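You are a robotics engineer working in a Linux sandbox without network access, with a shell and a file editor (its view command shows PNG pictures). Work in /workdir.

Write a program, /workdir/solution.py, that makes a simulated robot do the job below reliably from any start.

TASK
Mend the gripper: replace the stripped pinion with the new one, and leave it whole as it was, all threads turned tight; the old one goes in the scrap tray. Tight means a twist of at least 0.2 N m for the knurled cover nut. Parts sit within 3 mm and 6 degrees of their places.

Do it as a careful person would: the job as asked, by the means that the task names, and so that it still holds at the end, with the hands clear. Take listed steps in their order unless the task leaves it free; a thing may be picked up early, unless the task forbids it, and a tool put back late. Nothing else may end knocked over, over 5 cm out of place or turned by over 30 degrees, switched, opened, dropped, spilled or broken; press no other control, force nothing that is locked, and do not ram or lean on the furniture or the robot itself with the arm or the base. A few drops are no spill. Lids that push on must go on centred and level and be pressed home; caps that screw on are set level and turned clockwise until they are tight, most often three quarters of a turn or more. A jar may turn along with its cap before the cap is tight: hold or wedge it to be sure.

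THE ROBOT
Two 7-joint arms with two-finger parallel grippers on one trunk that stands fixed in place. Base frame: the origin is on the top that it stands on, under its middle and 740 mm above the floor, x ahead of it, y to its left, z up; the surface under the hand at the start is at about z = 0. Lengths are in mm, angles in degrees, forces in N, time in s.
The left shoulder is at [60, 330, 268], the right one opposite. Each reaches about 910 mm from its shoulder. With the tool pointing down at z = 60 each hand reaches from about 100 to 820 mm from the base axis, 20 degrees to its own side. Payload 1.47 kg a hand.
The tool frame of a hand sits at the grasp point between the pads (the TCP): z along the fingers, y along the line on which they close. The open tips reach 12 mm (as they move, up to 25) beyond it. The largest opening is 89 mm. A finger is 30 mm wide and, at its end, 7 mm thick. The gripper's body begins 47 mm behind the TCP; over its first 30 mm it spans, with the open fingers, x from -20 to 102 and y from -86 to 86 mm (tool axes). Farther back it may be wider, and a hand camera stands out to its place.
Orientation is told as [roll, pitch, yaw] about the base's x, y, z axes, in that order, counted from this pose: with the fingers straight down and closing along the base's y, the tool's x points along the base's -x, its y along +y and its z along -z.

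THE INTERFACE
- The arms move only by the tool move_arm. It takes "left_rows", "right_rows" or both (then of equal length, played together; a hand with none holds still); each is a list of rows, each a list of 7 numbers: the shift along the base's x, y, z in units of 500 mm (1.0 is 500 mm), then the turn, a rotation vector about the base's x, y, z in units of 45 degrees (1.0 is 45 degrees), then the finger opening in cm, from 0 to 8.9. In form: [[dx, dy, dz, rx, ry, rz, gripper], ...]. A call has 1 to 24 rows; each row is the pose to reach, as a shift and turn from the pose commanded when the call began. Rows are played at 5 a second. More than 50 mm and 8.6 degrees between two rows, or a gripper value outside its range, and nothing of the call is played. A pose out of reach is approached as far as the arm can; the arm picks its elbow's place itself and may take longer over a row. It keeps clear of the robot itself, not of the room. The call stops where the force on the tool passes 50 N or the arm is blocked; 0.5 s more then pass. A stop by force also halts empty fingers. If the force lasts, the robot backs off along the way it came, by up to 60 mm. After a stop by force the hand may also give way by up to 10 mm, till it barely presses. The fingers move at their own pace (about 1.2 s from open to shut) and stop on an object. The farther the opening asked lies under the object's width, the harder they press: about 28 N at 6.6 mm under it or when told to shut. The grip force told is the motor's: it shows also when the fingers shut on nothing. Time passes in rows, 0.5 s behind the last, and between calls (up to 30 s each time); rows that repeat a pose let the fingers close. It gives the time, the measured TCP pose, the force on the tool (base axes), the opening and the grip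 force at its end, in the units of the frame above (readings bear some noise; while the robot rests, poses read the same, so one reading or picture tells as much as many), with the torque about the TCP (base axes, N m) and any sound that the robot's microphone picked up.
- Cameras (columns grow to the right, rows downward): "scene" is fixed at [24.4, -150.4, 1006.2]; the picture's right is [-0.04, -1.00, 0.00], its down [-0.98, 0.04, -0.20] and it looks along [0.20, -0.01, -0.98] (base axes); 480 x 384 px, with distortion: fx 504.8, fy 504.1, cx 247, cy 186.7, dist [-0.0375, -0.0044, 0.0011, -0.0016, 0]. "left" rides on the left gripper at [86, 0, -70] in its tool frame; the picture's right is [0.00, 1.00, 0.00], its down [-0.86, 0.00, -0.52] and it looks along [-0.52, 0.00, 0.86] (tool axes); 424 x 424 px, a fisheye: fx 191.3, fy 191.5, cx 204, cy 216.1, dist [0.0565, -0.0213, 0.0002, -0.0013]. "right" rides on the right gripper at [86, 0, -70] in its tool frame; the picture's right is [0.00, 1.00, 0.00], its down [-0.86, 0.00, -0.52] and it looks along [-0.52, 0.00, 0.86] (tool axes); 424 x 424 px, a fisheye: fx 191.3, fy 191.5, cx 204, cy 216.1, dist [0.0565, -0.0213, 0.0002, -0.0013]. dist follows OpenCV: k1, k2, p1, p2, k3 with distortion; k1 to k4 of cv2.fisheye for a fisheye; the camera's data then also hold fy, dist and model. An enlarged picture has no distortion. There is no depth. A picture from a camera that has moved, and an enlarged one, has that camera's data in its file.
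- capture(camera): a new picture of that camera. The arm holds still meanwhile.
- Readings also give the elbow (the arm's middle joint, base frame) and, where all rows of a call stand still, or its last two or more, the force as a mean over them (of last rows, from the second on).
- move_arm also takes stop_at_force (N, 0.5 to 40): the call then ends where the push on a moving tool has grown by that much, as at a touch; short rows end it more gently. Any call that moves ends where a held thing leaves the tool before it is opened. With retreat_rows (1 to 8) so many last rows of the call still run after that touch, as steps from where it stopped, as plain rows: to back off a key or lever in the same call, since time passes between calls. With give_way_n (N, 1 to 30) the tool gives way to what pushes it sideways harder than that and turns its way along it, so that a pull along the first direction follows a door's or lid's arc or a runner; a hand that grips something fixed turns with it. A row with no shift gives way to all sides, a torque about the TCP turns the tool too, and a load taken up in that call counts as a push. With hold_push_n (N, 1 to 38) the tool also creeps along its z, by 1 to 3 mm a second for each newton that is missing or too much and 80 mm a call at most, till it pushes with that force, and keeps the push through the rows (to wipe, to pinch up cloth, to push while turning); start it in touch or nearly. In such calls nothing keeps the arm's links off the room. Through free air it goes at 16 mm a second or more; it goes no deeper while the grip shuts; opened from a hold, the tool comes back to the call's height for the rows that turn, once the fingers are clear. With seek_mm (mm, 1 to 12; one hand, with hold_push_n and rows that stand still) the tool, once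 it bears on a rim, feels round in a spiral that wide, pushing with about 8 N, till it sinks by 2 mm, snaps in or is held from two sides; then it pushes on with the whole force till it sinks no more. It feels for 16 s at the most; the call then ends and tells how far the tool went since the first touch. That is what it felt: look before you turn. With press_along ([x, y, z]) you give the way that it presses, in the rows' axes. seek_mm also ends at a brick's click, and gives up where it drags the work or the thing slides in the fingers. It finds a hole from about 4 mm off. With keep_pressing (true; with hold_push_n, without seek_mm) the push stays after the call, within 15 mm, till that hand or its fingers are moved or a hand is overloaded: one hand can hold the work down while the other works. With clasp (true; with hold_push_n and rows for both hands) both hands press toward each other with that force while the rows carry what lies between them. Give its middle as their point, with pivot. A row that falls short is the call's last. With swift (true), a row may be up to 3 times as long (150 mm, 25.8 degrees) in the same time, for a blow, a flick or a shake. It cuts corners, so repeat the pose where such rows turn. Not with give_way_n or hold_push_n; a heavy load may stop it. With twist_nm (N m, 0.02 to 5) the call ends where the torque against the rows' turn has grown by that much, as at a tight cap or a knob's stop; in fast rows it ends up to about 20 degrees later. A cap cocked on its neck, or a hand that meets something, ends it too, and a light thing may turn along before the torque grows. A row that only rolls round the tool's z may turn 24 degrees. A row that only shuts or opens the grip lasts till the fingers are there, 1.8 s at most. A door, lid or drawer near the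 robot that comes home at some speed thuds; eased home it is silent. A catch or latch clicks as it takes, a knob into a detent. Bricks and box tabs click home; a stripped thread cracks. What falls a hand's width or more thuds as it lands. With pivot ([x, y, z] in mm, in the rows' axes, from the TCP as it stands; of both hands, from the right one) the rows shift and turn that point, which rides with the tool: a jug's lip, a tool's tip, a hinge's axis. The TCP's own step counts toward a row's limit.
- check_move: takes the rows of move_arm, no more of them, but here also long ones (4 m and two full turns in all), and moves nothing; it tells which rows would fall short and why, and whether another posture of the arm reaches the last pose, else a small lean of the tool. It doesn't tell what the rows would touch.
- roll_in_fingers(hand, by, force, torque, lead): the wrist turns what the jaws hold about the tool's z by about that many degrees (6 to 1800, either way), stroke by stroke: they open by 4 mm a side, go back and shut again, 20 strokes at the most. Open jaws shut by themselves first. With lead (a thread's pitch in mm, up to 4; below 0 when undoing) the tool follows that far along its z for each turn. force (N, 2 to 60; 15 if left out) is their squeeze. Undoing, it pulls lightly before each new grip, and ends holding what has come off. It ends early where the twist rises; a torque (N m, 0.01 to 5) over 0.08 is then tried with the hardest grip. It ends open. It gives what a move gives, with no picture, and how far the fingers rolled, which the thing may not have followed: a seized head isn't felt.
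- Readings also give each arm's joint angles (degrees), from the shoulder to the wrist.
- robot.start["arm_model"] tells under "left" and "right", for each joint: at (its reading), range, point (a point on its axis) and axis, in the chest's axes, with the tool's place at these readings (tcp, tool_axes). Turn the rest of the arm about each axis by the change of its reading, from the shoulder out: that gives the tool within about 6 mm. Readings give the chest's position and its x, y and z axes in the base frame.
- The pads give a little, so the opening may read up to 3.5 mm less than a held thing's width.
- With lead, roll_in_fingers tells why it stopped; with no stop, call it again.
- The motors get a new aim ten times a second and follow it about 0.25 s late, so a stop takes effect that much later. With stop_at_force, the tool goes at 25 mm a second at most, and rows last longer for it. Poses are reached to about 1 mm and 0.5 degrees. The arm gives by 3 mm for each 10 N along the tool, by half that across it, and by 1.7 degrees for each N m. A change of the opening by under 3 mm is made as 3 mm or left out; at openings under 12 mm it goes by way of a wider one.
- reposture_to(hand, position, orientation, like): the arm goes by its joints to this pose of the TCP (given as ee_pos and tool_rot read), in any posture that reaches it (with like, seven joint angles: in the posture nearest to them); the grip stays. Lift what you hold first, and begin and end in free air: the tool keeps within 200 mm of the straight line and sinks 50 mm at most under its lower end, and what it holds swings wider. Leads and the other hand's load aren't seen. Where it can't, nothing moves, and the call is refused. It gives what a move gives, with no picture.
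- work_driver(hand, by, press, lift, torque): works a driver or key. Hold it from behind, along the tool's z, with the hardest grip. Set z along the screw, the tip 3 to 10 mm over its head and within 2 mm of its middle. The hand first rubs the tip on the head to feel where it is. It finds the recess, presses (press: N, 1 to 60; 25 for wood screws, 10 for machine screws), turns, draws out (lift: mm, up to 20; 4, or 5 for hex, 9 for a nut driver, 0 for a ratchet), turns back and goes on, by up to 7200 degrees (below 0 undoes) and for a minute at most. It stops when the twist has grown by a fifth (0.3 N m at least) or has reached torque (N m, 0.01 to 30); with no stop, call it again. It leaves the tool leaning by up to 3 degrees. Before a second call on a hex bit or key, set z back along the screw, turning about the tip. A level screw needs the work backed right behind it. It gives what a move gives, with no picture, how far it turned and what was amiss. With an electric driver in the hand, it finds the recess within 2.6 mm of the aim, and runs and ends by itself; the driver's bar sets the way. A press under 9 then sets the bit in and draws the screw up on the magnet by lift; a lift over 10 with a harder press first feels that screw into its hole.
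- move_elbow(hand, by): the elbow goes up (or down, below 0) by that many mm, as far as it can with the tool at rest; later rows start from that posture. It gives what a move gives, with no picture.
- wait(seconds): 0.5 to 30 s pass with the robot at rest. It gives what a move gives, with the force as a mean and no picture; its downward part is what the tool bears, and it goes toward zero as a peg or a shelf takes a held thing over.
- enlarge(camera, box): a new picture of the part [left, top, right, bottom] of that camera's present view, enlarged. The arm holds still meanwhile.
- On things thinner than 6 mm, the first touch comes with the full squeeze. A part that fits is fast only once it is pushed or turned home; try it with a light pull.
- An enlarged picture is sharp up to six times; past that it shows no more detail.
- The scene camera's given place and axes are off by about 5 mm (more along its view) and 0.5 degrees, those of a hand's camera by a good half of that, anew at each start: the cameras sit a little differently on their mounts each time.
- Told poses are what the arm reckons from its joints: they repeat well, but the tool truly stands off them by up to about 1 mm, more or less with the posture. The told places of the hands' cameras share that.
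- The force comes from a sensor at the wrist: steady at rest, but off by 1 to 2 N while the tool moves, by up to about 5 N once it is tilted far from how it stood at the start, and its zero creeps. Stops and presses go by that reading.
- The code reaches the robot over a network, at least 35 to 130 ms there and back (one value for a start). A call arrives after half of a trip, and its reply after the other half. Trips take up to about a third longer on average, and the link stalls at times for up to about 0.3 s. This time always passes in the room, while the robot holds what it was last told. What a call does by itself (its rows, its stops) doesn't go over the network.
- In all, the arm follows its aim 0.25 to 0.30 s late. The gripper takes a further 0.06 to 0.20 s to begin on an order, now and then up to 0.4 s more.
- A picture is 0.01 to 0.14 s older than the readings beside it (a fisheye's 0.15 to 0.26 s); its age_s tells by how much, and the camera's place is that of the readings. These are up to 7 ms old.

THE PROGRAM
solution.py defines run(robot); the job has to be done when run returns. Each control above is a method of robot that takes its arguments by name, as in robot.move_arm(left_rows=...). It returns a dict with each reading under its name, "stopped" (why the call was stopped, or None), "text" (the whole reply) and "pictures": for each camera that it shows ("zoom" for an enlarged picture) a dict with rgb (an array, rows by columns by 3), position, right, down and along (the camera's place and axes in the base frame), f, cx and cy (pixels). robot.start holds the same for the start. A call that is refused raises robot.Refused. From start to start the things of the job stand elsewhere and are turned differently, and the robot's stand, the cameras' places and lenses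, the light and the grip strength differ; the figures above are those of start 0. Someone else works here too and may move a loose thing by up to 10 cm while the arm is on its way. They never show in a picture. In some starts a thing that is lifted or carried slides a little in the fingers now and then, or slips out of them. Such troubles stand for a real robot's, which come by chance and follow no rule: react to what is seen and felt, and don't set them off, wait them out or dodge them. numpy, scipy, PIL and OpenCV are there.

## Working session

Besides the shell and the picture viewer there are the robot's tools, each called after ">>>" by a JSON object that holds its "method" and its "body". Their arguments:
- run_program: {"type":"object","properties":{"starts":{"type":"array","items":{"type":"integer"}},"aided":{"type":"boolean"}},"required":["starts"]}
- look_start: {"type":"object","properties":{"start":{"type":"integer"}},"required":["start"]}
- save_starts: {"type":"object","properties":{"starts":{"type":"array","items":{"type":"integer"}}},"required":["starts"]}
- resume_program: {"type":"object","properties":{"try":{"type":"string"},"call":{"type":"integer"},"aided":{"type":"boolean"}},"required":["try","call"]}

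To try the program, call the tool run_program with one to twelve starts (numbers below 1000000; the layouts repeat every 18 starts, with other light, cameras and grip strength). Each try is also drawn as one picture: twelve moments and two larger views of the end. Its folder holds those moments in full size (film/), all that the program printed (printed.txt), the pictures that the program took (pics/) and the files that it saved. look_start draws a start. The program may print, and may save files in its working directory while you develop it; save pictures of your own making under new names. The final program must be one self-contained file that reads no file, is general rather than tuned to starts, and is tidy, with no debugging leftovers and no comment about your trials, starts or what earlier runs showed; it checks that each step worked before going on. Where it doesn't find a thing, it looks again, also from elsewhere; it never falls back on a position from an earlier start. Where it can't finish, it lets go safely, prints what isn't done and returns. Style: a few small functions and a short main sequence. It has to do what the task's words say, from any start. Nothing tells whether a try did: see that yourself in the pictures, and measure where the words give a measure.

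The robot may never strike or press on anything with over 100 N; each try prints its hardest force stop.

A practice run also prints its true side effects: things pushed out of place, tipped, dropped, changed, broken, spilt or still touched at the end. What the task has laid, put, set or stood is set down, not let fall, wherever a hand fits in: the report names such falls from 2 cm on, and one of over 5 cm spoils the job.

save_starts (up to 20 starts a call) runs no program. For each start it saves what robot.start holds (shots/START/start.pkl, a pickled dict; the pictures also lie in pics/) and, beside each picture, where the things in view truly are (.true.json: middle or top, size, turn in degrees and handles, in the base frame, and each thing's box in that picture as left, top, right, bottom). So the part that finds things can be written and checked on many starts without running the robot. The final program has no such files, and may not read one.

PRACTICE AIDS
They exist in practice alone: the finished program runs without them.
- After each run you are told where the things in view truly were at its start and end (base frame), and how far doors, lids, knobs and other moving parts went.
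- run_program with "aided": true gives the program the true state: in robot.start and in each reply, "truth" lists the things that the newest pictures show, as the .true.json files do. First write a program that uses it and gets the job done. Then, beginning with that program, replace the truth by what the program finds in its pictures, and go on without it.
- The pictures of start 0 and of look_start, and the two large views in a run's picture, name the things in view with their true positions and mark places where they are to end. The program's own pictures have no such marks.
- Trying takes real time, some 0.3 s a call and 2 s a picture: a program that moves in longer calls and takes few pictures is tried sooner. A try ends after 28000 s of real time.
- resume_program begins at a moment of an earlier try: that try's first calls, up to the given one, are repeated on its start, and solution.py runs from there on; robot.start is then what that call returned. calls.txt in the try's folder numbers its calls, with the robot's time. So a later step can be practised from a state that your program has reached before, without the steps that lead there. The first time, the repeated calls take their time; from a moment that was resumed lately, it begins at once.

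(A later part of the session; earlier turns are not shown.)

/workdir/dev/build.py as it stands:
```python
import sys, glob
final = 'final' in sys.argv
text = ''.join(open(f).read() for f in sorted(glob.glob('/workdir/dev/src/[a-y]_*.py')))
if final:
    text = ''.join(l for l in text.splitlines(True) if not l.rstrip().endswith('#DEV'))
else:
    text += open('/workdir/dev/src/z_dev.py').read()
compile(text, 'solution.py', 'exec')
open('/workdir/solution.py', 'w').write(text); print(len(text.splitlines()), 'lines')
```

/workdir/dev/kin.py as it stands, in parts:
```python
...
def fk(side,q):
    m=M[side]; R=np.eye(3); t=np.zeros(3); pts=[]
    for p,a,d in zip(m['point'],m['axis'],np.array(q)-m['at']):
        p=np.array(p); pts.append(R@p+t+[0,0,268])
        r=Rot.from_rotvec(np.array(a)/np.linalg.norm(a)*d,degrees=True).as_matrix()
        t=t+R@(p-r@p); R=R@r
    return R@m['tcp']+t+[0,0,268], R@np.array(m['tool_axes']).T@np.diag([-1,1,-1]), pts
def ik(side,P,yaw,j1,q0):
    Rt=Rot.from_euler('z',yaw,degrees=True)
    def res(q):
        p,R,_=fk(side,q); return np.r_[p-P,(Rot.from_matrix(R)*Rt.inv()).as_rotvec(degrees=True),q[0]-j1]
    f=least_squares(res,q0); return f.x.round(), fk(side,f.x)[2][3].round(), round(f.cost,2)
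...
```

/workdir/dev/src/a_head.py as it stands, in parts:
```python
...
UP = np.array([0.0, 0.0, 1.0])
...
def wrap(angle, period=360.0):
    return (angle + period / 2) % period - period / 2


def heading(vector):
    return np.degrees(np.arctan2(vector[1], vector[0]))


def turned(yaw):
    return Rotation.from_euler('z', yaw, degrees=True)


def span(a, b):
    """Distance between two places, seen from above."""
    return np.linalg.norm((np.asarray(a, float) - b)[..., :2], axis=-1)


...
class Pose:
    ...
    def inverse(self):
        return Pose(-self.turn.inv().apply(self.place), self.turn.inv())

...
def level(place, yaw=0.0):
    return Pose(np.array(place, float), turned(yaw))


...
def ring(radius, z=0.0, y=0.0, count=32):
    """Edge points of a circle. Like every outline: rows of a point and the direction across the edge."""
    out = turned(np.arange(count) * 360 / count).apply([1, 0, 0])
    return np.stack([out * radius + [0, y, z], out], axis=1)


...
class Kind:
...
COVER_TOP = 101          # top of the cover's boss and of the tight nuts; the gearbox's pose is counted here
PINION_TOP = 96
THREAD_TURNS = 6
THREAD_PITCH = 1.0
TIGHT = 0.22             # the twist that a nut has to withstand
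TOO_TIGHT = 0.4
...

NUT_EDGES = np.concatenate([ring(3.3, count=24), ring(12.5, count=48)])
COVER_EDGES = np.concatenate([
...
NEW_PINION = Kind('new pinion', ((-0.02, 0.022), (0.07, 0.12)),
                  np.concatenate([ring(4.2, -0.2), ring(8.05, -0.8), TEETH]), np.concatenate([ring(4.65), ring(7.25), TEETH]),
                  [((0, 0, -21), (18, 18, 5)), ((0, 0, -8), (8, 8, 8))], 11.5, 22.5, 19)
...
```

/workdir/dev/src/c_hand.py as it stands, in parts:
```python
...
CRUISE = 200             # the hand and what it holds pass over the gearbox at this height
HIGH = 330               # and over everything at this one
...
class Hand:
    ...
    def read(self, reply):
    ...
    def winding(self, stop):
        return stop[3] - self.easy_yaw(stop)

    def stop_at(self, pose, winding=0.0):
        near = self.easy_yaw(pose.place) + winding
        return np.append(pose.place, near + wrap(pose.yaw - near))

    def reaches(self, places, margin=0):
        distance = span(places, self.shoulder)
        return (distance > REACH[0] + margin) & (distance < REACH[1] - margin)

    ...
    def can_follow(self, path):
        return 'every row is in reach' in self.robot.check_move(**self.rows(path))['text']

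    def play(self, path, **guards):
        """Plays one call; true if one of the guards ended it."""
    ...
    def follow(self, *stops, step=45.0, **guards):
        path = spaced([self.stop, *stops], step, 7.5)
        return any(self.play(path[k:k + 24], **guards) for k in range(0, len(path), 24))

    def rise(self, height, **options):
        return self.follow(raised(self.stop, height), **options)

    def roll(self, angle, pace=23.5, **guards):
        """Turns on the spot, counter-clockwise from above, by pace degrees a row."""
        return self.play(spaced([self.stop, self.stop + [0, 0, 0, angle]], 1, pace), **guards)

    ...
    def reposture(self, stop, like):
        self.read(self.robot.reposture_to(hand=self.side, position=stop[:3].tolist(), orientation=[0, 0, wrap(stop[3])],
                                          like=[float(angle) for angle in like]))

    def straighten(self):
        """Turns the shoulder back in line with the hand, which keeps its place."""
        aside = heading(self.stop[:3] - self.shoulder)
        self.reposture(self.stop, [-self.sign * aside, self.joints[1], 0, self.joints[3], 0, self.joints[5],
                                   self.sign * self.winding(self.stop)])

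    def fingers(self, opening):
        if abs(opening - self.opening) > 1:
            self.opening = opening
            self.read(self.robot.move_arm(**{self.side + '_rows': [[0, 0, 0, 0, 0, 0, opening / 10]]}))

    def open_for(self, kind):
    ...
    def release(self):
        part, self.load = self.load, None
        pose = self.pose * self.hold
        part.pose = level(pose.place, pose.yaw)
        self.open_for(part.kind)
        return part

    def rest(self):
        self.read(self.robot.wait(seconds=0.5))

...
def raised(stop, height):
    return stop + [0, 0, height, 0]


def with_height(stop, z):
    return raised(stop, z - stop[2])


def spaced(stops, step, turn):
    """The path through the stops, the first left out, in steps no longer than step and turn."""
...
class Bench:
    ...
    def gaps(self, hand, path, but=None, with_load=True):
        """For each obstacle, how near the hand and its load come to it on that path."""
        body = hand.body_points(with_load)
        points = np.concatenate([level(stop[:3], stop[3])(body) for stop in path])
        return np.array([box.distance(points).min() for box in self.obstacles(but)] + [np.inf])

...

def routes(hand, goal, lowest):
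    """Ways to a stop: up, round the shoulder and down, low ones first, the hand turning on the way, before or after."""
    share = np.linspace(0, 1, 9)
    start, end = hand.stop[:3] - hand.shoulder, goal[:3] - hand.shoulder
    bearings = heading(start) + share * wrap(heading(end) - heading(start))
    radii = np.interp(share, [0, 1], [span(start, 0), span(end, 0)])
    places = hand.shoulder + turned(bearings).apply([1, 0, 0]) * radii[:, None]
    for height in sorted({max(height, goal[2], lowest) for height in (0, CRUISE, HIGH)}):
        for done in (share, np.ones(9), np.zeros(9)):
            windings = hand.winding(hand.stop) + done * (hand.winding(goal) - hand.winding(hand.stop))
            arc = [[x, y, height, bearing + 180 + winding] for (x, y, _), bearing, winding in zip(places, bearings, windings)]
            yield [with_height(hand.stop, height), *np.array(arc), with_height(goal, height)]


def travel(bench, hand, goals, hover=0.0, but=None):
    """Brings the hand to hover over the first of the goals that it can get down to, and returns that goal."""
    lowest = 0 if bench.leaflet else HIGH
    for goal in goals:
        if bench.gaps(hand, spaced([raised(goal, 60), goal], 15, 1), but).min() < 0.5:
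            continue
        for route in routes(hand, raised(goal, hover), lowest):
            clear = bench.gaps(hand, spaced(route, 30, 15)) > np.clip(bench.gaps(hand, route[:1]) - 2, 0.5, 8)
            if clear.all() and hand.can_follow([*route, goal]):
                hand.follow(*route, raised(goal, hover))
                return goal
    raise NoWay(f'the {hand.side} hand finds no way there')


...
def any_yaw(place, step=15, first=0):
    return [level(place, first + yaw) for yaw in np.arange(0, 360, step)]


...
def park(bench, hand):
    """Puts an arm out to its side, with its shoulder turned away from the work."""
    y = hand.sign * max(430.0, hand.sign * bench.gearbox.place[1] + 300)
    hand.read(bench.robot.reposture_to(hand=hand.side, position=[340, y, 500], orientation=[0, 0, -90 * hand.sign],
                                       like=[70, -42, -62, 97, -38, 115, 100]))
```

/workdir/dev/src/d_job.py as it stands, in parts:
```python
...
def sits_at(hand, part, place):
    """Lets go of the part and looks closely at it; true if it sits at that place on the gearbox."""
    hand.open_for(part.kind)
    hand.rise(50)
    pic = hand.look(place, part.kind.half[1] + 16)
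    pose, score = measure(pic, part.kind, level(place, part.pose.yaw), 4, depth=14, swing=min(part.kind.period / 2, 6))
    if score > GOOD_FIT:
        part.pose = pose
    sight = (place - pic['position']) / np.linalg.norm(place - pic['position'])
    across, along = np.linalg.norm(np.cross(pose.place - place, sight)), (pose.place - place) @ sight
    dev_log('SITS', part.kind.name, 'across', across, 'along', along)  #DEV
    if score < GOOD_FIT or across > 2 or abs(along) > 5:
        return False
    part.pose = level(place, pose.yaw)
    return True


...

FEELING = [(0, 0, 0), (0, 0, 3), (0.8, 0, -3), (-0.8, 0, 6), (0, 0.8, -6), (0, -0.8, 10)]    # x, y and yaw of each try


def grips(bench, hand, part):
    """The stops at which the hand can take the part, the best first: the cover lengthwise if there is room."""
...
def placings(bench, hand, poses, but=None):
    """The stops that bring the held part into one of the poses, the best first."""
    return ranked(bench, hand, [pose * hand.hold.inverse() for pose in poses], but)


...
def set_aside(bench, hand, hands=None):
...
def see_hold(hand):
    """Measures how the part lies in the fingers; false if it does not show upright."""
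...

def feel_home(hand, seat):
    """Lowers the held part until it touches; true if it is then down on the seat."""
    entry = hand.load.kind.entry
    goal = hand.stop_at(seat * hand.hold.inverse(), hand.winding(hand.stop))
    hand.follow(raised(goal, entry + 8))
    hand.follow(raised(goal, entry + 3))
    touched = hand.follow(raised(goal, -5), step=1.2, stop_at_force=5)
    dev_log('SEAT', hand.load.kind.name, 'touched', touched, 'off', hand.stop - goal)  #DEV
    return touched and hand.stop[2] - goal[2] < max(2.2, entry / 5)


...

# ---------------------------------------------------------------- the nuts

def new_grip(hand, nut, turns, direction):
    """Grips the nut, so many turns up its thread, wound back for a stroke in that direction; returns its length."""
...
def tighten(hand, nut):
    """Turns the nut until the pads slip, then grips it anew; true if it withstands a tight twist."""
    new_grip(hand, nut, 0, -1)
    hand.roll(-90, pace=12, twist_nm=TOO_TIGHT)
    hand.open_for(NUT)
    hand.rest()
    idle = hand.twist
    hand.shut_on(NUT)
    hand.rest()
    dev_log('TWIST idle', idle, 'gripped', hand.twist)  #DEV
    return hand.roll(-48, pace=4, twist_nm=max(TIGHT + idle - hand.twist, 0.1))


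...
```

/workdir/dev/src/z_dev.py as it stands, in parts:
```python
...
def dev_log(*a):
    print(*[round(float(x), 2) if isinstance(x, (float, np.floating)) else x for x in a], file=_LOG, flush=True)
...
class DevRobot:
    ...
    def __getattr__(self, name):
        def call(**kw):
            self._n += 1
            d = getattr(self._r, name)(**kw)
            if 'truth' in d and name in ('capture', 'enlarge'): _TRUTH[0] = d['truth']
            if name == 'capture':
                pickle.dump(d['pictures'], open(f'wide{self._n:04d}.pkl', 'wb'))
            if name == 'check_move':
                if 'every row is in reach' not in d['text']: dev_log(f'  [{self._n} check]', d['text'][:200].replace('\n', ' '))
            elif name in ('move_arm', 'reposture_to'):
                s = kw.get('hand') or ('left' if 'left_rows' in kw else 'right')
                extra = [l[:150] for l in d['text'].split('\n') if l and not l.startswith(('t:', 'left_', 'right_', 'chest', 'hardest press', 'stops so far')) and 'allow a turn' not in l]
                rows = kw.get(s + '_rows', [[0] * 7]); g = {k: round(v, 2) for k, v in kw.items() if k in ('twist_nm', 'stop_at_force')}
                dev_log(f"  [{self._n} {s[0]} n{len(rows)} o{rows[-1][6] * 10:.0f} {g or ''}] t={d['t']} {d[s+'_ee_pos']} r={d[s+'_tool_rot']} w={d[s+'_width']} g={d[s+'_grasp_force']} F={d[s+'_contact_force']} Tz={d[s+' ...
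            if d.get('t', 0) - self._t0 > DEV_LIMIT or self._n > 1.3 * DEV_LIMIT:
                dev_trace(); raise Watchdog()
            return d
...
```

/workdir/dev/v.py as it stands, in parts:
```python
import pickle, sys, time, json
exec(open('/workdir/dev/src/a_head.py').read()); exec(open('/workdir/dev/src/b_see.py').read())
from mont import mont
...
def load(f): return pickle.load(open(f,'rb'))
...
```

```bash
cd /workdir; cat dev/exp/seek2.py; cat dev/exp/seek3.py; for d in runs/021* runs/022*; do echo == $d; cut -c1-380 $d/printed.txt | head -40; done
```

```text
import numpy as np
class R:
    def __init__(s, robot, o=0.0):
        s.r, s.d, s.o = robot, robot.start, o
    def show(s, tag):
        d = s.d
        extra = [l[:300] for l in d['text'].split('\n') if l and not l.startswith(('t:', 'left_', 'right_', 'chest', 'hardest', 'stops so')) and 'allow a turn' not in l]
        print(tag, 't', d['t'], d['left_ee_pos'], 'rot', d['left_tool_rot'], 'w', d['left_width'], 'g', d['left_grasp_force'], 'F', d['left_contact_force'], 'T', d['left_wrist_torque'], *extra)
    def truth(s, word='new pinion', near=None):
        d = s.r.enlarge(camera='left', box=[150, 150, 260, 260])
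        tr = d['truth']
        things = tr if isinstance(tr, list) else [t for v in tr.values() for t in (v['things'] if isinstance(v, dict) else v)]
        things = [t for t in things if word in t['name']]
        if near is not None: things.sort(key=lambda t: np.hypot(*(np.array(t['centre'][:2]) - near[:2])))
        print('      TRUTH', [{k: v for k, v in t.items() if k not in ('box', 'size', 'name')} for t in things][:1 if near is not None else 2])
        return things[0] if things else None
    @property
    def p(s): return np.array(s.d['left_ee_pos'])
    @property
    def yaw(s): return s.d['left_tool_rot'][2]
    def move(s, rows, **kw):
        s.d = s.r.move_arm(left_rows=[[*map(float, r), s.o / 10] for r in rows], **kw); return s.d
    def wait(s, t=0.5): s.d = s.r.wait(seconds=t)
    def goto(s, p, yaw=None, step=20, turn=7, **kw):
        dp = np.array(p, float) - s.p; dy = 0 if yaw is None else (yaw - s.yaw + 180) % 360 - 180
        n = min(24, int(max(np.linalg.norm(dp) / step, abs(dy) / turn)) + 1)
        s.move([[*(dp * k / n / 500), 0, 0, dy * k / n / 45] for k in range(1, n + 1)], **kw)
        if s.d['stopped']: s.wait()
    def roll(s, a, pace, **kw):
        n = int(np.ceil(abs(a) / pace)); s.move([[0, 0, 0, 0, 0, a * k / n / 45] for k in range(1, n + 1)], **kw)
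    def grip(s, o): s.o = o; s.move([[0] * 6])
def run(robot):
    r = R(robot); home = r.p; yaw0 = r.yaw
    for off, dyaw, push in (([0, 0, 0], 0, 8), ([1, -1, 0], 0, 8), ([-2, 2, 0], 0, 8), ([-1, 2.5, 0], 0, 4), ([-3, 0, 0], 0, 4), ([1, 1, 0], 0, 3), ([-1, -2, 0], 0, 3), ([-1, 1, 0], 8, 4)):
        r.goto(home + off, yaw0 + dyaw); r.show(f'goto {off} {dyaw} push {push}'); r.truth()
        r.move([[0] * 6] * 2, hold_push_n=push, seek_mm=4); r.show('   seek'); r.truth()
        if r.p[2] > 122:
            r.goto([*r.p[:2], home[2]]); continue
        r.grip(26); r.wait(); r.truth()
        r.goto([304.3, -79.8, 107.3], step=4, stop_at_force=6); r.grip(0); r.show('   regrip')
        r.goto([*r.p[:2], home[2]], step=3, stop_at_force=15)
    r.truth('jaw')
import numpy as np
class R:
    def __init__(s, robot, o=0.0):
        s.r, s.d, s.o = robot, robot.start, o
    def show(s, tag):
        d = s.d
        extra = [l[:300] for l in d['text'].split('\n') if l and not l.startswith(('t:', 'left_', 'right_', 'chest', 'hardest', 'stops so')) and 'allow a turn' not in l]
        print(tag, 't', d['t'], d['left_ee_pos'], 'rot', d['left_tool_rot'], 'w', d['left_width'], 'g', d['left_grasp_force'], 'F', d['left_contact_force'], 'T', d['left_wrist_torque'], *extra)
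    def truth(s, word='new pinion', near=None):
        d = s.r.enlarge(camera='left', box=[150, 150, 260, 260])
        tr = d['truth']
        things = tr if isinstance(tr, list) else [t for v in tr.values() for t in (v['things'] if isinstance(v, dict) else v)]
        things = [t for t in things if word in t['name']]
        if near is not None: things.sort(key=lambda t: np.hypot(*(np.array(t['centre'][:2]) - near[:2])))
        print('      TRUTH', [{k: v for k, v in t.items() if k not in ('box', 'size', 'name')} for t in things][:1 if near is not None else 2])
        return things[0] if things else None
    @property
    def p(s): return np.array(s.d['left_ee_pos'])
    @property
    def yaw(s): return s.d['left_tool_rot'][2]
    def move(s, rows, **kw):
        s.d = s.r.move_arm(left_rows=[[*map(float, r), s.o / 10] for r in rows], **kw); return s.d
    def wait(s, t=0.5): s.d = s.r.wait(seconds=t)
    def goto(s, p, yaw=None, step=20, turn=7, **kw):
        dp = np.array(p, float) - s.p; dy = 0 if yaw is None else (yaw - s.yaw + 180) % 360 - 180
        n = min(24, int(max(np.linalg.norm(dp) / step, abs(dy) / turn)) + 1)
        s.move([[*(dp * k / n / 500), 0, 0, dy * k / n / 45] for k in range(1, n + 1)], **kw)
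        if s.d['stopped']: s.wait()
    def roll(s, a, pace, **kw):
        n = int(np.ceil(abs(a) / pace)); s.move([[0, 0, 0, 0, 0, a * k / n / 45] for k in range(1, n + 1)], **kw)
    def grip(s, o): s.o = o; s.move([[0] * 6])
def run(robot):
    r = R(robot); home = r.p; yaw0 = r.yaw
    nut = robot.start['t'] < 150
    word, seat, entry = ('nut', 121.7, 3) if nut else ('gear cover', 113, 15)
    for off in ([0.7, 0.7], [-1.5, 0], [0, 2], [1, -1], [2.5, 2]):
        over = np.array([*(home[:2] + off), seat + entry + 8])
        r.goto(over); r.goto([*(home[:2] + off), seat + entry + 3]); r.show(f'goto {off}'); r.truth(word, home)
        r.goto([*r.p[:2], seat - 5], step=1.2, stop_at_force=5); r.show(f'   touch {r.p[2] - seat:.1f}'); r.truth(word, home)
        if r.p[2] - seat > 2.2:
            r.move([[0] * 6] * 2, hold_push_n=5, seek_mm=4); r.show(f'   seek {r.p[2] - seat:.1f}'); r.truth(word, home)
        if r.p[2] - seat < 2.5:
            r.grip(36); r.wait(); r.truth(word, home)
            r.goto([*home[:2], seat], step=4, stop_at_force=6); r.grip(0)
        r.goto([*r.p[:2], home[2]], step=3, stop_at_force=15); r.show('   lifted')
== runs/021_start2
goto [0.7, 0.7] t 121.0 [257.5, -79.3, 127.4] rot [0.1, 0.2, -89.4] w 25.5 g 21.4 F [-0.3, 0.3, -0.2] T [-0.03, -0.06, 0.0]
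      TRUTH [{'centre': [257.0, -79.0, 104.0], 'yaw': -82.0, 'tilt': 0, 'foot_top_z': [97.0, 112.0]}]
   touch 0.8 t 123.8 [258.0, -79.3, 122.5] rot [-0.1, 0.0, -89.4] w 25.5 g 21.4 F [-0.2, -0.2, 0.5] T [-0.01, -0.15, -0.03]
      TRUTH [{'centre': [258.0, -80.0, 99.0], 'yaw': -81.0, 'tilt': 0, 'foot_top_z': [92.0, 107.0]}]
      TRUTH [{'centre': [258.0, -80.0, 99.0], 'yaw': -81.0, 'tilt': 0, 'foot_top_z': [92.0, 107.0]}]
   lifted t 130.2 [256.5, -80.5, 139.6] rot [-0.1, 0.0, -89.4] w 25.5 g 20.9 F [0.0, 0.1, -0.1] T [0.01, -0.01, 0.0]
goto [-1.5, 0] t 131.8 [254.9, -79.0, 127.5] rot [-0.1, 0.1, -89.4] w 25.5 g 21.3 F [0.0, -0.1, -0.3] T [0.02, 0.0, 0.01]
      TRUTH [{'centre': [255.0, -79.0, 105.0], 'yaw': -81.0, 'tilt': 0, 'foot_top_z': [97.0, 113.0]}]
   touch 2.9 t 134.7 [255.5, -79.9, 124.6] rot [-0.1, 0.1, -89.4] w 25.5 g 21.2 F [-0.6, 0.1, 0.8] T [0.03, -0.06, 0.0]
      TRUTH [{'centre': [256.0, -80.0, 102.0], 'yaw': -81.0, 'tilt': 0, 'foot_top_z': [95.0, 110.0]}]
   seek -0.2 t 141.8 [258.0, -79.8, 121.5] rot [-0.2, -0.2, -89.4] w 25.5 g 20.7 F [0.3, 0.0, 0.9] T [-0.03, -0.03, 0.0] the left tool went since the first touch: [2.4, 0.4, -3.0] stopped in row 2 (left hand): it sank and bears again, or is held from two sides; the commanded pose is now the measured one
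      TRUTH [{'centre': [258.0, -80.0, 99.0], 'yaw': -80.0, 'tilt': 0, 'foot_top_z': [92.0, 107.0]}]
      TRUTH [{'centre': [258.0, -80.0, 99.0], 'yaw': -80.0, 'tilt': 0, 'foot_top_z': [92.0, 107.0]}]
   lifted t 147.7 [257.0, -79.8, 139.1] rot [-0.2, -0.2, -89.4] w 25.5 g 21.2 F [-0.1, 0.2, -0.2] T [-0.01, -0.02, -0.01]
goto [0, 2] t 149.3 [256.8, -77.9, 127.6] rot [-0.2, -0.1, -89.4] w 25.5 g 20.9 F [0.1, 0.2, -0.1] T [-0.02, 0.01, 0.01]
      TRUTH [{'centre': [257.0, -78.0, 105.0], 'yaw': -80.0, 'tilt': 0, 'foot_top_z': [97.0, 113.0]}]
   touch 0.6 t 152.4 [257.8, -79.4, 122.3] rot [0.0, -0.5, -89.4] w 25.5 g 21.2 F [2.5, -2.3, -1.0] T [-0.04, -0.06, 0.0]
      TRUTH [{'centre': [258.0, -80.0, 99.0], 'yaw': -79.0, 'tilt': 0, 'foot_top_z': [92.0, 107.0]}]
      TRUTH [{'centre': [258.0, -80.0, 99.0], 'yaw': -79.0, 'tilt': 0, 'foot_top_z': [92.0, 107.0]}]
   lifted t 158.8 [257.0, -79.7, 139.1] rot [-0.1, 0.0, -89.4] w 25.5 g 20.8 F [-0.1, 0.3, -0.2] T [-0.04, -0.02, 0.0]
goto [1, -1] t 160.4 [258.5, -80.8, 127.0] rot [-0.1, 0.1, -89.4] w 25.5 g 20.5 F [-0.2, 0.1, -0.3] T [0.01, -0.04, 0.0]
      TRUTH [{'centre': [259.0, -81.0, 104.0], 'yaw': -79.0, 'tilt': 0, 'foot_top_z': [97.0, 112.0]}]
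   touch 3.0 t 163.3 [258.7, -81.1, 124.7] rot [-0.1, 0.0, -89.4] w 25.5 g 20.9 F [-0.3, 0.6, 0.2] T [-0.03, -0.01, 0.0]
      TRUTH [{'centre': [259.0, -81.0, 102.0], 'yaw': -79.0, 'tilt': 1, 'foot_top_z': [94.0, 109.0]}]
   seek 0.2 t 169.6 [258.1, -80.2, 121.9] rot [-0.3, -0.7, -89.7] w 25.5 g 20.8 F [-0.3, -0.2, 1.1] T [-0.02, -0.02, 0.03] the left tool went since the first touch: [-0.5, 1.1, -2.6] stopped in row 2 (left hand): it sank and bears again, or is held from two sides; the commanded pose is now the measured one
      TRUTH [{'centre': [258.0, -80.0, 99.0], 'yaw': -79.0, 'tilt': 0, 'foot_top_z': [92.0, 107.0]}]
      TRUTH [{'centre': [258.0, -80.0, 99.0], 'yaw': -79.0, 'tilt': 0, 'foot_top_z': [92.0, 107.0]}]
   lifted t 175.8 [257.0, -79.6, 138.6] rot [-0.3, -0.7, -89.8] w 25.5 g 20.4 F [0.0, 0.0, -0.4] T [0.02, -0.01, -0.01]
goto [2.5, 2] t 177.4 [258.8, -78.5, 126.7] rot [-0.3, -0.7, -89.8] w 25.5 g 21.3 F [0.1, 0.2, 0.2] T [-0.02, 0.0, 0.0]
      TRUTH [{'centre': [259.0, -78.0, 104.0], 'yaw': -79.0, 'tilt': 0, 'foot_top_z': [96.0, 111.0]}]
   touch 1.9 t 180.4 [258.2, -79.2, 123.6] rot [-0.4, -0.8, -89.8] w 25.5 g 20.9 F [-1.1, -2.7, -0.5] T [-0.04, -0.02, 0.01]
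      TRUTH [{'centre': [258.0, -80.0, 101.0], 'yaw': -79.0, 'tilt': 0, 'foot_top_z': [93.0, 108.0]}]
      TRUTH [{'centre': [258.0, -80.0, 99.0], 'yaw': -79.0, 'tilt': 0, 'foot_top_z': [92.0, 107.0]}]
   lifted t 186.5 [257.7, -80.1, 138.5] rot [-0.4, -0.8, -89.8] w 25.5 g 21.3 F [0.1, -0.2, 0.0] T [0.05, 0.0, -0.02]
== runs/022_start2
goto [0.7, 0.7] t 255.3 [305.1, -79.4, 130.5] rot [0.2, 0.1, 90.1] w 26.1 g 21.4 F [-0.5, 0.3, -0.6] T [-0.03, -0.07, 0.01]
      TRUTH [{'centre': [305.0, -80.0, 107.0], 'yaw': -90.0, 'tilt': 1, 'foot_top_z': [97.0, 118.0]}]
   touch 0.7 t 260.6 [305.7, -79.7, 113.7] rot [0.1, 0.1, 90.1] w 26.1 g 21.4 F [-0.2, 0.1, 0.6] T [0.02, -0.08, 0.01]
      TRUTH [{'centre': [306.0, -81.0, 91.0], 'yaw': -90.0, 'tilt': 0, 'foot_top_z': [81.0, 101.0]}]
      TRUTH [{'centre': [306.0, -80.0, 91.0], 'yaw': -90.0, 'tilt': 0, 'foot_top_z': [81.0, 101.0]}]
   lifted t 267.7 [303.9, -80.2, 144.7] rot [0.0, 0.1, 90.1] w 26.1 g 21.1 F [0.0, -0.1, -0.6] T [0.04, 0.01, 0.0]
goto [-1.5, 0] t 269.3 [302.7, -79.9, 130.2] rot [0.1, 0.1, 90.1] w 26.1 g 20.4 F [-0.1, -0.2, -0.6] T [0.04, -0.01, -0.01]
      TRUTH [{'centre': [303.0, -80.0, 108.0], 'yaw': -90.0, 'tilt': 0, 'foot_top_z': [98.0, 118.0]}]
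   touch 12.5 t 272.4 [304.1, -80.3, 125.5] rot [-0.1, 0.1, 90.1] w 26.1 g 21.1 F [2.1, 0.1, -0.2] T [0.01, -0.13, -0.01]
      TRUTH [{'centre': [304.0, -80.0, 104.0], 'yaw': -90.0, 'tilt': 0, 'foot_top_z': [94.0, 114.0]}]
   seek -2.0 t 289.7 [305.9, -80.2, 111.0] rot [0.8, 0.2, 91.9] w 26.1 g 20.9 F [-0.5, -0.3, 1.0] T [0.04, -0.06, 0.0] the left tool went since the first touch: [1.7, 0.2, -1.6] stopped in row 2 (left hand): it sank and bears again, or is held from two sides; the commanded pose is now the measured one
      TRUTH [{'centre': [306.0, -80.0, 91.0], 'yaw': -89.0, 'tilt': 0, 'foot_top_z': [81.0, 101.0]}]
      TRUTH [{'centre': [306.0, -80.0, 91.0], 'yaw': -89.0, 'tilt': 0, 'foot_top_z': [81.0, 101.0]}]
   lifted t 297.1 [304.8, -80.0, 144.4] rot [0.8, 0.2, 91.9] w 26.1 g 20.9 F [0.1, 0.2, -0.9] T [-0.03, 0.02, -0.01]
goto [0, 2] t 298.7 [304.6, -78.0, 131.3] rot [0.8, 0.2, 91.9] w 26.1 g 20.8 F [-0.1, -0.1, -0.8] T [0.02, -0.02, 0.0]
      TRUTH [{'centre': [304.0, -78.0, 109.0], 'yaw': -90.0, 'tilt': 0, 'foot_top_z': [99.0, 119.0]}]
   touch 15.3 t 301.6 [304.6, -77.6, 128.3] rot [0.8, 0.2, 91.9] w 26.1 g 20.6 F [-0.1, 0.0, 0.3] T [0.01, 0.03, 0.0]
      TRUTH [{'centre': [304.0, -77.0, 106.0], 'yaw': -90.0, 'tilt': 0, 'foot_top_z': [96.0, 116.0]}]
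   seek -0.3 t 305.9 [304.7, -80.4, 112.7] rot [0.3, 0.9, 91.5] w 26.1 g 20.8 F [-0.3, 0.3, 1.5] T [-0.01, 0.03, -0.02] the left tool went since the first touch: [0.2, -2.5, -15.6] stopped in row 2 (left hand): it sank and bears again, or is held from two sides; the commanded pose is now the measured one
      TRUTH [{'centre': [305.0, -80.0, 91.0], 'yaw': -90.0, 'tilt': 0, 'foot_top_z': [81.0, 101.0]}]
      TRUTH [{'centre': [305.0, -80.0, 91.0], 'yaw': -90.0, 'tilt': 0, 'foot_top_z': [81.0, 101.0]}]
   lifted t 313.1 [304.4, -79.9, 144.6] rot [0.3, 0.9, 91.5] w 26.1 g 21.0 F [-0.3, 0.0, -0.5] T [0.01, -0.05, 0.0]
goto [1, -1] t 314.7 [305.0, -81.2, 131.1] rot [0.3, 0.9, 91.5] w 26.1 g 20.9 F [-0.2, 0.3, -0.7] T [-0.04, -0.03, -0.01]
      TRUTH [{'centre': [305.0, -81.0, 109.0], 'yaw': -90.0, 'tilt': 0, 'foot_top_z': [99.0, 119.0]}]
   touch 13.3 t 317.7 [305.6, -81.0, 126.3] rot [0.3, 0.9, 91.5] w 26.1 g 20.7 F [-0.4, 0.3, -0.5] T [-0.04, -0.07, 0.0]
      TRUTH [{'centre': [306.0, -81.0, 104.0], 'yaw': -90.0, 'tilt': 0, 'foot_top_z': [94.0, 115.0]}]
   seek -0.3 t 321.3 [304.6, -80.4, 112.7] rot [0.3, 0.7, 91.9] w 26.1 g 20.5 F [-0.7, 0.8, 1.1] T [0.02, -0.1, 0.02] the left tool went since the first touch: [-1.2, 0.7, -13.4] stopped in row 2 (left hand): it sank and bears again, or is held from two sides; the commanded pose is now the measured one
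      TRUTH [{'centre': [305.0, -80.0, 91.0], 'yaw': -90.0, 'tilt': 0, 'foot_top_z': [81.0, 101.0]}]
      TRUTH [{'centre': [305.0, -80.0, 91.0], 'yaw': -90.0, 'tilt': 0, 'foot_top_z': [81.0, 101.0]}]
   lifted t 328.7 [304.2, -80.3, 144.6] rot [0.3, 0.8, 91.9] w 26.1 g 20.8 F [-0.3, 0.5, -1.0] T [-0.08, -0.04, -0.01]
goto [2.5, 2] t 330.3 [306.5, -78.5, 131.2] rot [0.3, 0.8, 91.9] w 26.1 g 21.1 F [-0.2, 0.1, -0.5] T [-0.01, -0.03, 0.0]
      TRUTH [{'centre': [306.0, -78.0, 109.0], 'yaw': -90.0, 'tilt': 0, 'foot_top_z': [99.0, 119.0]}]
   touch 13.3 t 333.4 [306.2, -79.0, 126.3] rot [0.3, 0.8, 91.9] w 26.1 g 21.1 F [-2.7, 0.1, 0.9] T [-0.02, -0.02, 0.0]
      TRUTH [{'centre': [306.0, -79.0, 104.0], 'yaw': -90.0, 'tilt': 0, 'foot_top_z': [94.0, 114.0]}]
   seek -0.6 t 337.8 [305.2, -80.4, 112.4] rot [0.2, 1.5, 91.9] w 26.1 g 20.7 F [-0.2, 0.5, 0.8] T [-0.03, -0.03, 0.02] the left tool went since the first touch: [-1.0, -1.3, -13.6] stopped in row 2 (left hand): it sank and bears again, or is held from two sides; the commanded pose is now the measured one
      TRUTH [{'centre': [305.0, -80.0, 91.0], 'yaw': -90.0, 'tilt': 0, 'foot_top_z': [81.0, 101.0]}]
      TRUTH [{'centre': [305.0, -80.0, 91.0], 'yaw': -90.0, 'tilt': 0, 'foot_top_z': [81.0, 101.0]}]
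   lifted t 345.0 [304.6, -80.1, 143.6] rot [0.1, 1.5, 91.9] w 26.1 g 20.8 F [0.0, 0.2, -0.5] T [-0.03, -0.01, -0.01]
```

```bash
cd /workdir; cat dev/kin.py; cut -c1-260 runs/023_start0/log.txt | sed -e 's/ w=.* J=/ J=/' | head -60
```

```text
import pickle, numpy as np
from scipy.spatial.transform import Rotation as Rot
from scipy.optimize import least_squares
M=pickle.load(open('/workdir/shots/0/start.pkl','rb'))['arm_model']
def fk(side,q):
    m=M[side]; R=np.eye(3); t=np.zeros(3); pts=[]
    for p,a,d in zip(m['point'],m['axis'],np.array(q)-m['at']):
        p=np.array(p); pts.append(R@p+t+[0,0,268])
        r=Rot.from_rotvec(np.array(a)/np.linalg.norm(a)*d,degrees=True).as_matrix()
        t=t+R@(p-r@p); R=R@r
    return R@m['tcp']+t+[0,0,268], R@np.array(m['tool_axes']).T@np.diag([-1,1,-1]), pts
def ik(side,P,yaw,j1,q0):
    Rt=Rot.from_euler('z',yaw,degrees=True)
    def res(q):
        p,R,_=fk(side,q); return np.r_[p-P,(Rot.from_matrix(R)*Rt.inv()).as_rotvec(degrees=True),q[0]-j1]
    f=least_squares(res,q0); return f.x.round(), fk(side,f.x)[2][3].round(), round(f.cost,2)
if __name__=='__main__':
    for P in ([340,-430,500],[320,-530,500]):
        for j1 in (50,70):
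            print(P,j1,ik('right',P,90,j1,[j1,-30,-50,100,-20,110,90]))
    print(ik('left',[340,430,500],-90,-20,[-20,-30,0,100,0,110,90]))
    print(ik('left',[340,430,500],-90,50,[50,-30,-50,100,-20,110,90]))
    print(ik('left',[380,200,400],90,22,[20,-30,0,100,0,110,-60]), ik('right',[380,-200,400],-90,22,[20,-30,0,100,0,110,-60]))
  [1 l n1 o89 ] t=0.8 [318.6, -35.6, 399.5] r=[0.1, 0.0, 0.0] J=[48, -4, 6, 93, 0, 91, -126] j7=-125.6 E=[76, 304, 564]
  [2 r n2 o89 ] t=1.8 [453.4, -468.6, 400.0] r=[0.0, -0.1, 0.1] J=[-68, -14, 41, 100, 9, 91, 152] j7=152.0 E=[79, -285, 562]
  [3 r n1 o0 ] t=5.0 [340.0, -480.0, 499.7] r=[0.2, -0.2, 89.9] J=[54, -39, -41, 89, -28, 119, 96] j7=95.5 E=[-2, -476, 520]
-- [(546, -69, 300, 50), (546, -69, 200, 50), (386, -19, 200, 5)]
  [4 l n24 o89 ] t=10.4 [266.3, -163.0, 300.5] r=[0.1, 0.0, 141.0] J=[56, 11, 13, 92, -2, 78, 30] j7=30.0 E=[110, 235, 546]
  [5 l n3 o89 ] t=11.6 [256.1, -178.9, 300.4] r=[0.1, 0.0, 161.0] J=[58, 14, 12, 89, -3, 78, 52] j7=51.8 E=[112, 224, 541]
  [6 l n11 o89 ] t=14.4 [255.5, -179.1, 199.6] r=[0.1, -0.1, 160.9] J=[58, 16, 12, 102, -4, 63, 52] j7=52.4 E=[120, 214, 536]
  [7 l n17 o89 ] t=18.4 [424.2, 203.5, 200.0] r=[0.0, 0.2, 166.1] J=[33, -15, -13, 137, -4, 57, 9] j7=8.6 E=[45, 354, 564]
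  [8 l n1 o0 ] t=19.4 [424.2, 203.5, 200.0] r=[-0.1, 0.2, 166.1] J=[22, -14, -3, 137, -1, 57, 6] j7=6.1 E=[41, 341, 565]
-- [(450, -19, 200, 5), (450, -80, 200, 100)]
  [9 l n8 o89 ] t=21.6 [485.6, 183.3, 199.3] r=[0.0, -0.4, 166.1] J=[22, -2, -3, 124, 0, 58, 5] j7=5.2 E=[102, 316, 562]
  [10 l n17 o89 ] t=25.6 [136.9, -112.6, 200.8] r=[0.2, 0.0, -160.2] J=[49, -3, 30, 124, 2, 58, 99] j7=98.8 E=[61, 288, 563]
  [11 l n1 o0 ] t=27.1 [137.0, -112.6, 201.0] r=[0.2, 0.0, -160.2] J=[67, -2, 13, 124, 1, 58, 99] j7=99.4 E=[65, 289, 563]
-- [(450, -20, 200, -100), (600, -20, 200, -100)]
  [12 l n24 o89 ] t=32.5 [474.8, 158.7, 200.1] r=[-0.3, 0.2, 66.0] J=[39, -2, -16, 124, -1, 58, -91] j7=-91.1 E=[99, 318, 563]
  [13 l n1 o89 ] t=33.4 [482.5, 176.2, 199.6] r=[0.3, -0.1, 59.9] J=[38, -2, -18, 124, -1, 58, -100] j7=-99.5 E=[101, 318, 563]
  [14 l n9 o89 ] t=36.0 [622.4, 125.8, 200.1] r=[0.1, -0.1, 59.8] J=[35, 28, -19, 86, 9, 68, -106] j7=-105.9 E=[217, 242, 505] stopped in row 9 (left hand): the force on the tool passed its limit at 50 N (the readings are
the left arm was held up: stopped in row 9 (left hand): the force on the tool passed its limit at 50 N (the readings are from after the stop); the commanded pose is now the measured one
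  [16 l n1 o0 ] t=38.3 [622.4, 126.2, 199.7] r=[0.1, 0.0, 59.8] J=[19, 26, 1, 86, 0, 67, -100] j7=-99.9 E=[227, 271, 508]
-- [(450, -20, 200, 0), (450, -80, 200, 0), (620, -80, 200, 120)]
  [17 l n17 o89 ] t=42.3 [482.9, 175.5, 200.9] r=[0.0, 0.3, 160.1] J=[26, -2, -6, 124, 0, 58, 0] j7=0.5 E=[99, 317, 563]
  [18 l n17 o89 ] t=46.3 [137.6, -112.6, 199.3] r=[-0.2, -0.2, 100.1] J=[54, -2, 26, 124, 1, 58, 0] j7=-0.5 E=[63, 287, 563]
  [19 l n17 o89 ] t=49.9 [162.3, -250.0, 199.5] r=[-0.3, 0.0, -161.6] J=[68, 25, 15, 89, -7, 67, 103] j7=102.6 E=[111, 167, 512] left hand out of reach, approached as far as the arm can: row 15 (row 15: the arm would meet
the left arm was held up: out of reach
  [20 l n1 o0 ] t=51.0 [162.1, -249.6, 199.5] r=[-0.2, 0.0, -161.7] J=[79, 24, 1, 89, 0, 66, 99] j7=98.6 E=[91, 164, 513]
-- [(230, -30, 200, 0)]
  [21 l n17 o89 ] t=55.0 [259.2, 215.2, 199.8] r=[0.3, 0.1, 150.4] J=[52, -54, -19, 161, -16, 72, 16] j7=15.8 E=[-54, 504, 481]
  [22 l n1 o0 ] t=56.2 [259.1, 215.3, 199.4] r=[-0.1, -0.1, 150.2] J=[30, -51, 0, 161, 0, 70, 0] j7=0.0 E=[-109, 425, 494]
-- [(450, -30, 200, 0), (450, -85, 200, 0), (230, -30, 200, 0)]
  [23 l n9 o89 ] t=58.6 [449.7, 104.6, 200.2] r=[-0.1, -0.2, 150.3] J=[29, -2, 2, 124, 0, 58, 0] j7=0.4 E=[97, 308, 563]
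  [24 l n17 o89 ] t=62.6 [98.9, -117.4, 200.3] r=[0.2, 0.2, 95.1] J=[54, -3, 30, 124, 2, 58, -1] j7=-1.3 E=[57, 289, 563]
  [25 l n15 o89 ] t=66.3 [258.8, 214.8, 199.7] r=[0.2, 0.2, 149.8] J=[28, -51, 1, 161, 1, 70, -1] j7=-1.4 E=[-112, 422, 493]
  [26 l n1 o0 ] t=67.1 [258.8, 214.8, 199.7] r=[0.1, 0.1, 149.6] J=[29, -51, 1, 161, 1, 70, -1] j7=-1.4 E=[-111, 422, 493]
-- [(450, -10, 200, 0), (450, -85, 200, -140), (400, -85, 200, -140), (560, -30, 200, 140)]
  [27 l n9 o89 ] t=69.5 [503.7, 252.0, 199.8] r=[0.2, -0.1, 169.9] J=[17, -2, -7, 124, 0, 58, 0] j7=-0.1 E=[103, 324, 563]
  [28 l n24 o89 ] t=74.9 [256.8, -72.9, 200.4] r=[0.0, -0.2, 15.6] J=[44, -2, 20, 124, 1, 58, -101] j7=-101.0 E=[74, 292, 563]
  [29 l n9 o89 ] t=77.3 [99.1, -118.6, 199.7] r=[-0.1, 0.0, -44.8] J=[55, -2, 30, 124, 1, 58, -141] j7=-140.8 E=[58, 287, 563]
  [30 l n9 o89 ] t=79.7 [94.6, -68.3, 200.0] r=[-0.1, 0.0, -44.8] J=[60, -13, 24, 134, 6, 58, -145] j7=-144.8 E=[33, 334, 564]
  [31 l n24 o89 ] t=85.1 [317.8, -74.6, 200.4] r=[0.3, -0.1, 122.3] J=[39, 4, 19, 117, -1, 59, 0] j7=0.5 E=[103, 274, 557]
  [32 l n24 o89 ] t=91.3 [544.8, 49.8, 200.0] r=[0.1, -0.1, -70.0] J=[34, 18, -5, 98, 2, 63, 139] j7=139.0 E=[180, 254, 529]
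  [33 l n1 o0 ] t=93.0 [545.0, 49.8, 200.1] r=[0.1, -0.1, -70.0] J=[30, 18, 0, 98, 0, 63, 140] j7=140.0 E=[183, 258, 530]
```

```bash
cd /workdir/dev; cat > /tmp/exc.py <<'E'
import sys; sys.path.insert(0,'/workdir/dev')
from kin import *
pairs=[([33,-15,-13,137,-4,57,9],[22,-14,-3,137,-1,57,6]),([49,-3,30,124,2,58,99],[67,-2,13,124,1,58,99]),([35,28,-19,86,9,68,-106],[19,26,1,86,0,67,-100]),([52,-54,-19,161,-16,72,16],[30,-51,0,161,0,70,0])]
for a,b in pairs:
    pa=fk('left',a)[0]; pb=fk('left',b)[0]
    print([ (fk('left',np.add(np.multiply(a,1-s),np.multiply(b,s)))[0]-(pa*(1-s)+pb*s)).round(1) for s in (0.25,0.5,0.75)])
# larger drift
for P,yaw in (([622,126,200],60),([259,215,200],150),([256,-179,200],160)):
    b=heading=np.degrees(np.arctan2(P[1]-330,P[0]-60))
    q0=ik('left',P,yaw,-b,[-b,10,0,110,0,60,0])[0]; q1=ik('left',P,yaw,-b+45,[-b+45,10,-45,110,0,60,0])[0]
    print(q0,q1,(fk('left',(q0+q1)/2)[0]-(fk('left',q0)[0]+fk('left',q1)[0])/2).round(1))
E
python3 /tmp/exc.py
```

```text
[array([0. , 0. , 0.3]), array([0.1, 0. , 0.4]), array([0. , 0. , 0.3])]
[array([-0. , -0.1,  0.3]), array([-0.1, -0.1,  0.4]), array([-0. , -0.1,  0.3])]
[array([-0.5,  0.4, -2.6]), array([-0.6,  0.4, -3.4]), array([-0.5,  0.3, -2.5])]
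[array([-0.6,  0.7,  2.3]), array([-0.8,  0.9,  3. ]), array([-0.7,  0.6,  2.2])]
[  20.   26.   -0.   87.    0.   67. -100.] [  65.   44.  -66.   84.   41.   78. -123.] [ -9.7  21.3 -49.3]
[ 30. -51.  -0. 161.  -0.  70.   0.] [ 75. -64. -36. 159. -32.  81.  33.] [-5.   3.9 13.9]
[ 69.  16.   0. 102.  -0.  63.  49.] [114.  24. -53. 101.  21.  65.  35.] [  0.3   5.9 -21.3]
```

```bash
cd /workdir/dev; cp -r src src_bak_023; python3 - <<'E'
import re
def sub(f, old, new):
    t = open(f).read(); assert t.count(old) == 1, (f, old[:60], t.count(old)); open(f, 'w').write(t.replace(old, new))
c, d, a = 'src/c_hand.py', 'src/d_job.py', 'src/a_head.py'
sub(c, '''    def reaches(self, places, margin=0):''', '''    def stop_for(self, pose):
        """The stop, wound like the present one, at which the held part has that pose."""
        return self.stop_at(pose * self.hold.inverse(), self.winding(self.stop))

    def reaches(self, places, margin=0):''')
sub(c, '''    def rise(self, height, **options):''', '''    def pursue(self, stops):
        """Follows a long way as far as the arm proves able to; true if that is to its end."""
        path = spaced([self.stop, *stops], 45, 7.5)
        for k in range(0, len(path), 24):
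            if not self.can_follow(path[k:k + 24]):
                return False
            self.play(path[k:k + 24])
            self.straighten()
        return True

    def rise(self, height, **options):''')
sub(c, '''        """Turns the shoulder back in line with the hand, which keeps its place."""
        aside = heading(self.stop[:3] - self.shoulder)
        self.reposture(self.stop, [-self.sign * aside, self.joints[1], 0, self.joints[3], 0, self.joints[5],
                                   self.sign * self.winding(self.stop)])

    def fingers(self, opening):
        if abs(opening - self.opening) > 1:
            self.opening = opening
            self.read(self.robot.move_arm(**{self.side + '_rows': [[0, 0, 0, 0, 0, 0, opening / 10]]}))
''', '''        """In free air, turns a shoulder that has drifted back in line with the hand, which keeps its place."""
        if abs(self.joints[2]) > 15 and self.stop[2] > CRUISE - 5:
            aside = heading(self.stop[:3] - self.shoulder)
            self.reposture(self.stop, [-self.sign * aside, self.joints[1], 0, self.joints[3], 0, self.joints[5],
                                       self.sign * self.winding(self.stop)])

    def stand(self, count=1, **options):
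        self.read(self.robot.move_arm(**{self.side + '_rows': [[0, 0, 0, 0, 0, 0, self.opening / 10]] * count}, **options))

    def seek(self):
        """Presses the held part on lightly and feels round until it sinks."""
        self.stand(2, hold_push_n=5, seek_mm=4)
        self.rest()

    def fingers(self, opening):
        if abs(opening - self.opening) > 1:
            self.opening = opening
            self.stand()
''')
t = open(c).read()
i, j = t.index('def routes(hand'), t.index('def travel(')
t = t[:i] + '''def route_to(hand, goal, height, turning):
    """The way to over a stop: up to the height and round the shoulder. Turning is the share of its turn at each place."""
    share = np.linspace(0, 1, len(turning))
    start, end = hand.stop[:3] - hand.shoulder, goal[:3] - hand.shoulder
    bearings = heading(start) + share * wrap(heading(end) - heading(start))
    radii = np.interp(share, [0, 1], [span(start, 0), span(end, 0)])
    places = hand.shoulder + turned(bearings).apply([1, 0, 0]) * radii[:, None]
    windings = hand.winding(hand.stop) + turning * (hand.winding(goal) - hand.winding(hand.stop))
    arc = np.column_stack([places + height * UP, bearings + 180 + windings])
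    return [with_height(hand.stop, height), *arc, with_height(goal, height)]


def routes(hand, goal, lowest):
    """Ways to over a stop, the low ones first, the hand turning on the way, before or after it."""
    for height in sorted({max(height, goal[2], lowest) for height in (0, CRUISE, HIGH)}):
        for turning in (np.linspace(0, 1, 9), np.ones(9), np.zeros(9)):
            yield route_to(hand, goal, height, turning)


''' + t[j:]
open(c, 'w').write(t)
sub(c, '''            if clear.all() and hand.can_follow([*route, goal]):
                hand.follow(*route, raised(goal, hover))
                return goal
''', '''            if clear.all() and hand.can_follow([*route, goal]) and hand.pursue(route) and hand.pursue([raised(goal, hover)]):
                return goal
''')
sub(c, '''    hand.read(bench.robot.reposture_to(hand=hand.side, position=[340, y, 500], orientation=[0, 0, -90 * hand.sign],
                                       like=[70, -42, -62, 97, -38, 115, 100]))
''', '''    hand.reposture(np.array([340, y, 500, -90 * hand.sign]), like=[70, -42, -62, 97, -38, 115, 100])
''')
sub(d, '''FEELING = [(0, 0, 0), (0, 0, 3), (0.8, 0, -3), (-0.8, 0, 6), (0, 0.8, -6), (0, -0.8, 10)]    # x, y and yaw of each try


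''', '')
t = open(d).read()
i, j = t.index('def feel_home('), t.index('# ---------------------------------------------------------------- the nuts')
t = t[:i] + '''def touch_down(hand, goal):
    """Lowers the held part until it touches; returns how far over the goal the hand then is."""
    hand.follow(with_height(hand.stop, goal[2] - 5), step=1.2, stop_at_force=5)
    dev_log('TOUCH', hand.load.kind.name, 'off', hand.stop - goal)  #DEV
    return hand.stop[2] - goal[2]


def feel_home(hand, seat):
    """Lowers the held part, feeling for its shaft or studs and for the gaps of the racks; true if it goes on."""
    kind, goal = hand.load.kind, hand.stop_for(seat)
    rim = max(2.2, 0.65 * kind.entry)
    hand.follow(raised(goal, kind.entry + 8))
    hand.follow(raised(goal, kind.entry + 3))
    if touch_down(hand, goal) > rim:
        hand.seek()
        dev_log('SEEK', kind.name, 'off', hand.stop - goal)  #DEV
    for yaw in (4, -8, 12, -16, 20):
        if kind is NEW_PINION and abs(hand.stop[2] - goal[2] - RACK_HEIGHT) < 3:
            hand.follow(hand.stop_for(hand.pose * hand.hold * level(2 * UP, yaw)))
            touch_down(hand, goal)
    return hand.stop[2] - goal[2] < rim


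def to_seat(bench, hand):
    """Puts the held part onto its shaft or studs; true if it is then seen to sit there."""
    part, kind = hand.load, hand.load.kind
    stops = placings(bench, hand, any_yaw(part.seat.place, max(kind.period, 15), part.seat.yaw))
    hovers = [raised(stop, kind.entry + 16) for stop in stops if bench.gaps(hand, [stop], with_load=False).min() > 0]
    if hovers:
        hover = travel(bench, hand, hovers)
        seat = level(part.seat.place, (level(hover[:3], hover[3]) * hand.hold).yaw)
        for _ in range(3):
            if not see_hold(hand):
                break
            if feel_home(hand, seat):
                return sits_at(hand, hand.release(), seat.place)
            hand.follow(with_height(hand.stop, hover[2]), step=8)
    set_aside(bench, hand)
    return False


''' + t[j:]
open(d, 'w').write(t)
sub(d, '''    new_grip(hand, nut, 0, -1)
    hand.roll(-90, pace=12, twist_nm=TOO_TIGHT)
''', '''    hand.roll(55 - new_grip(hand, nut, 0, -1), twist_nm=TOO_TIGHT)
''')
sub(d, 'abs(along) > 5', 'abs(along) > 4')
sub(a, 'ring(12.5, count=48)', 'ring(12.75, count=48)')
sub(a, 'PINION_TOP = 96\n', 'PINION_TOP = 96\nRACK_HEIGHT = 10\n')
sub('src/z_dev.py', "if k in ('twist_nm', 'stop_at_force')", "if k in ('twist_nm', 'stop_at_force', 'seek_mm')")
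E
python3 build.py
```

```text
1211 lines
```

```bash
cd /workdir/dev; cat > sub.py <<'E'
def sub(f, old, new):
    f = {'a': 'a_head', 'b': 'b_see', 'c': 'c_hand', 'd': 'd_job', 'z': 'z_dev'}[f]; f = f'/workdir/dev/src/{f}.py'
    t = open(f).read(); assert t.count(old) == 1, (f, old[:60], t.count(old)); open(f, 'w').write(t.replace(old, new))
E
python3 - <<'E'
from sub import sub
sub('c', '''            self.reposture(self.stop, [-self.sign * aside, self.joints[1], 0, self.joints[3], 0, self.joints[5],
                                       self.sign * self.winding(self.stop)])
''', '''            with suppress(self.robot.Refused):
                self.reposture(self.stop, [-self.sign * aside, self.joints[1], 0, self.joints[3], 0, self.joints[5],
                                           self.sign * self.winding(self.stop)])
''')
sub('c', '''    lowest = 0 if bench.leaflet else HIGH
''', '''    lowest = 0 if bench.leaflet else HIGH
    hand.straighten()
''')
sub('a', 'from dataclasses import', 'from contextlib import suppress\nfrom dataclasses import')
sub('a', '''NUT = Kind('nut', ((0.03, 0.35), (0.42, 2.0)), NUT_EDGES, NUT_EDGES, [((0, 0, -7.5), (13, 13, 7.5))], 14.5, 1, 3)''',
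 '''NUT = Kind('nut', ((0.03, 0.35), (0.42, 2.0)), NUT_EDGES, np.concatenate([ring(3.3, count=24), ring(12.6, count=48)]),
           [((0, 0, -7.5), (13, 13, 7.5))], 14.5, 1, 3)''')
E
python3 build.py
```

```text
1215 lines
```

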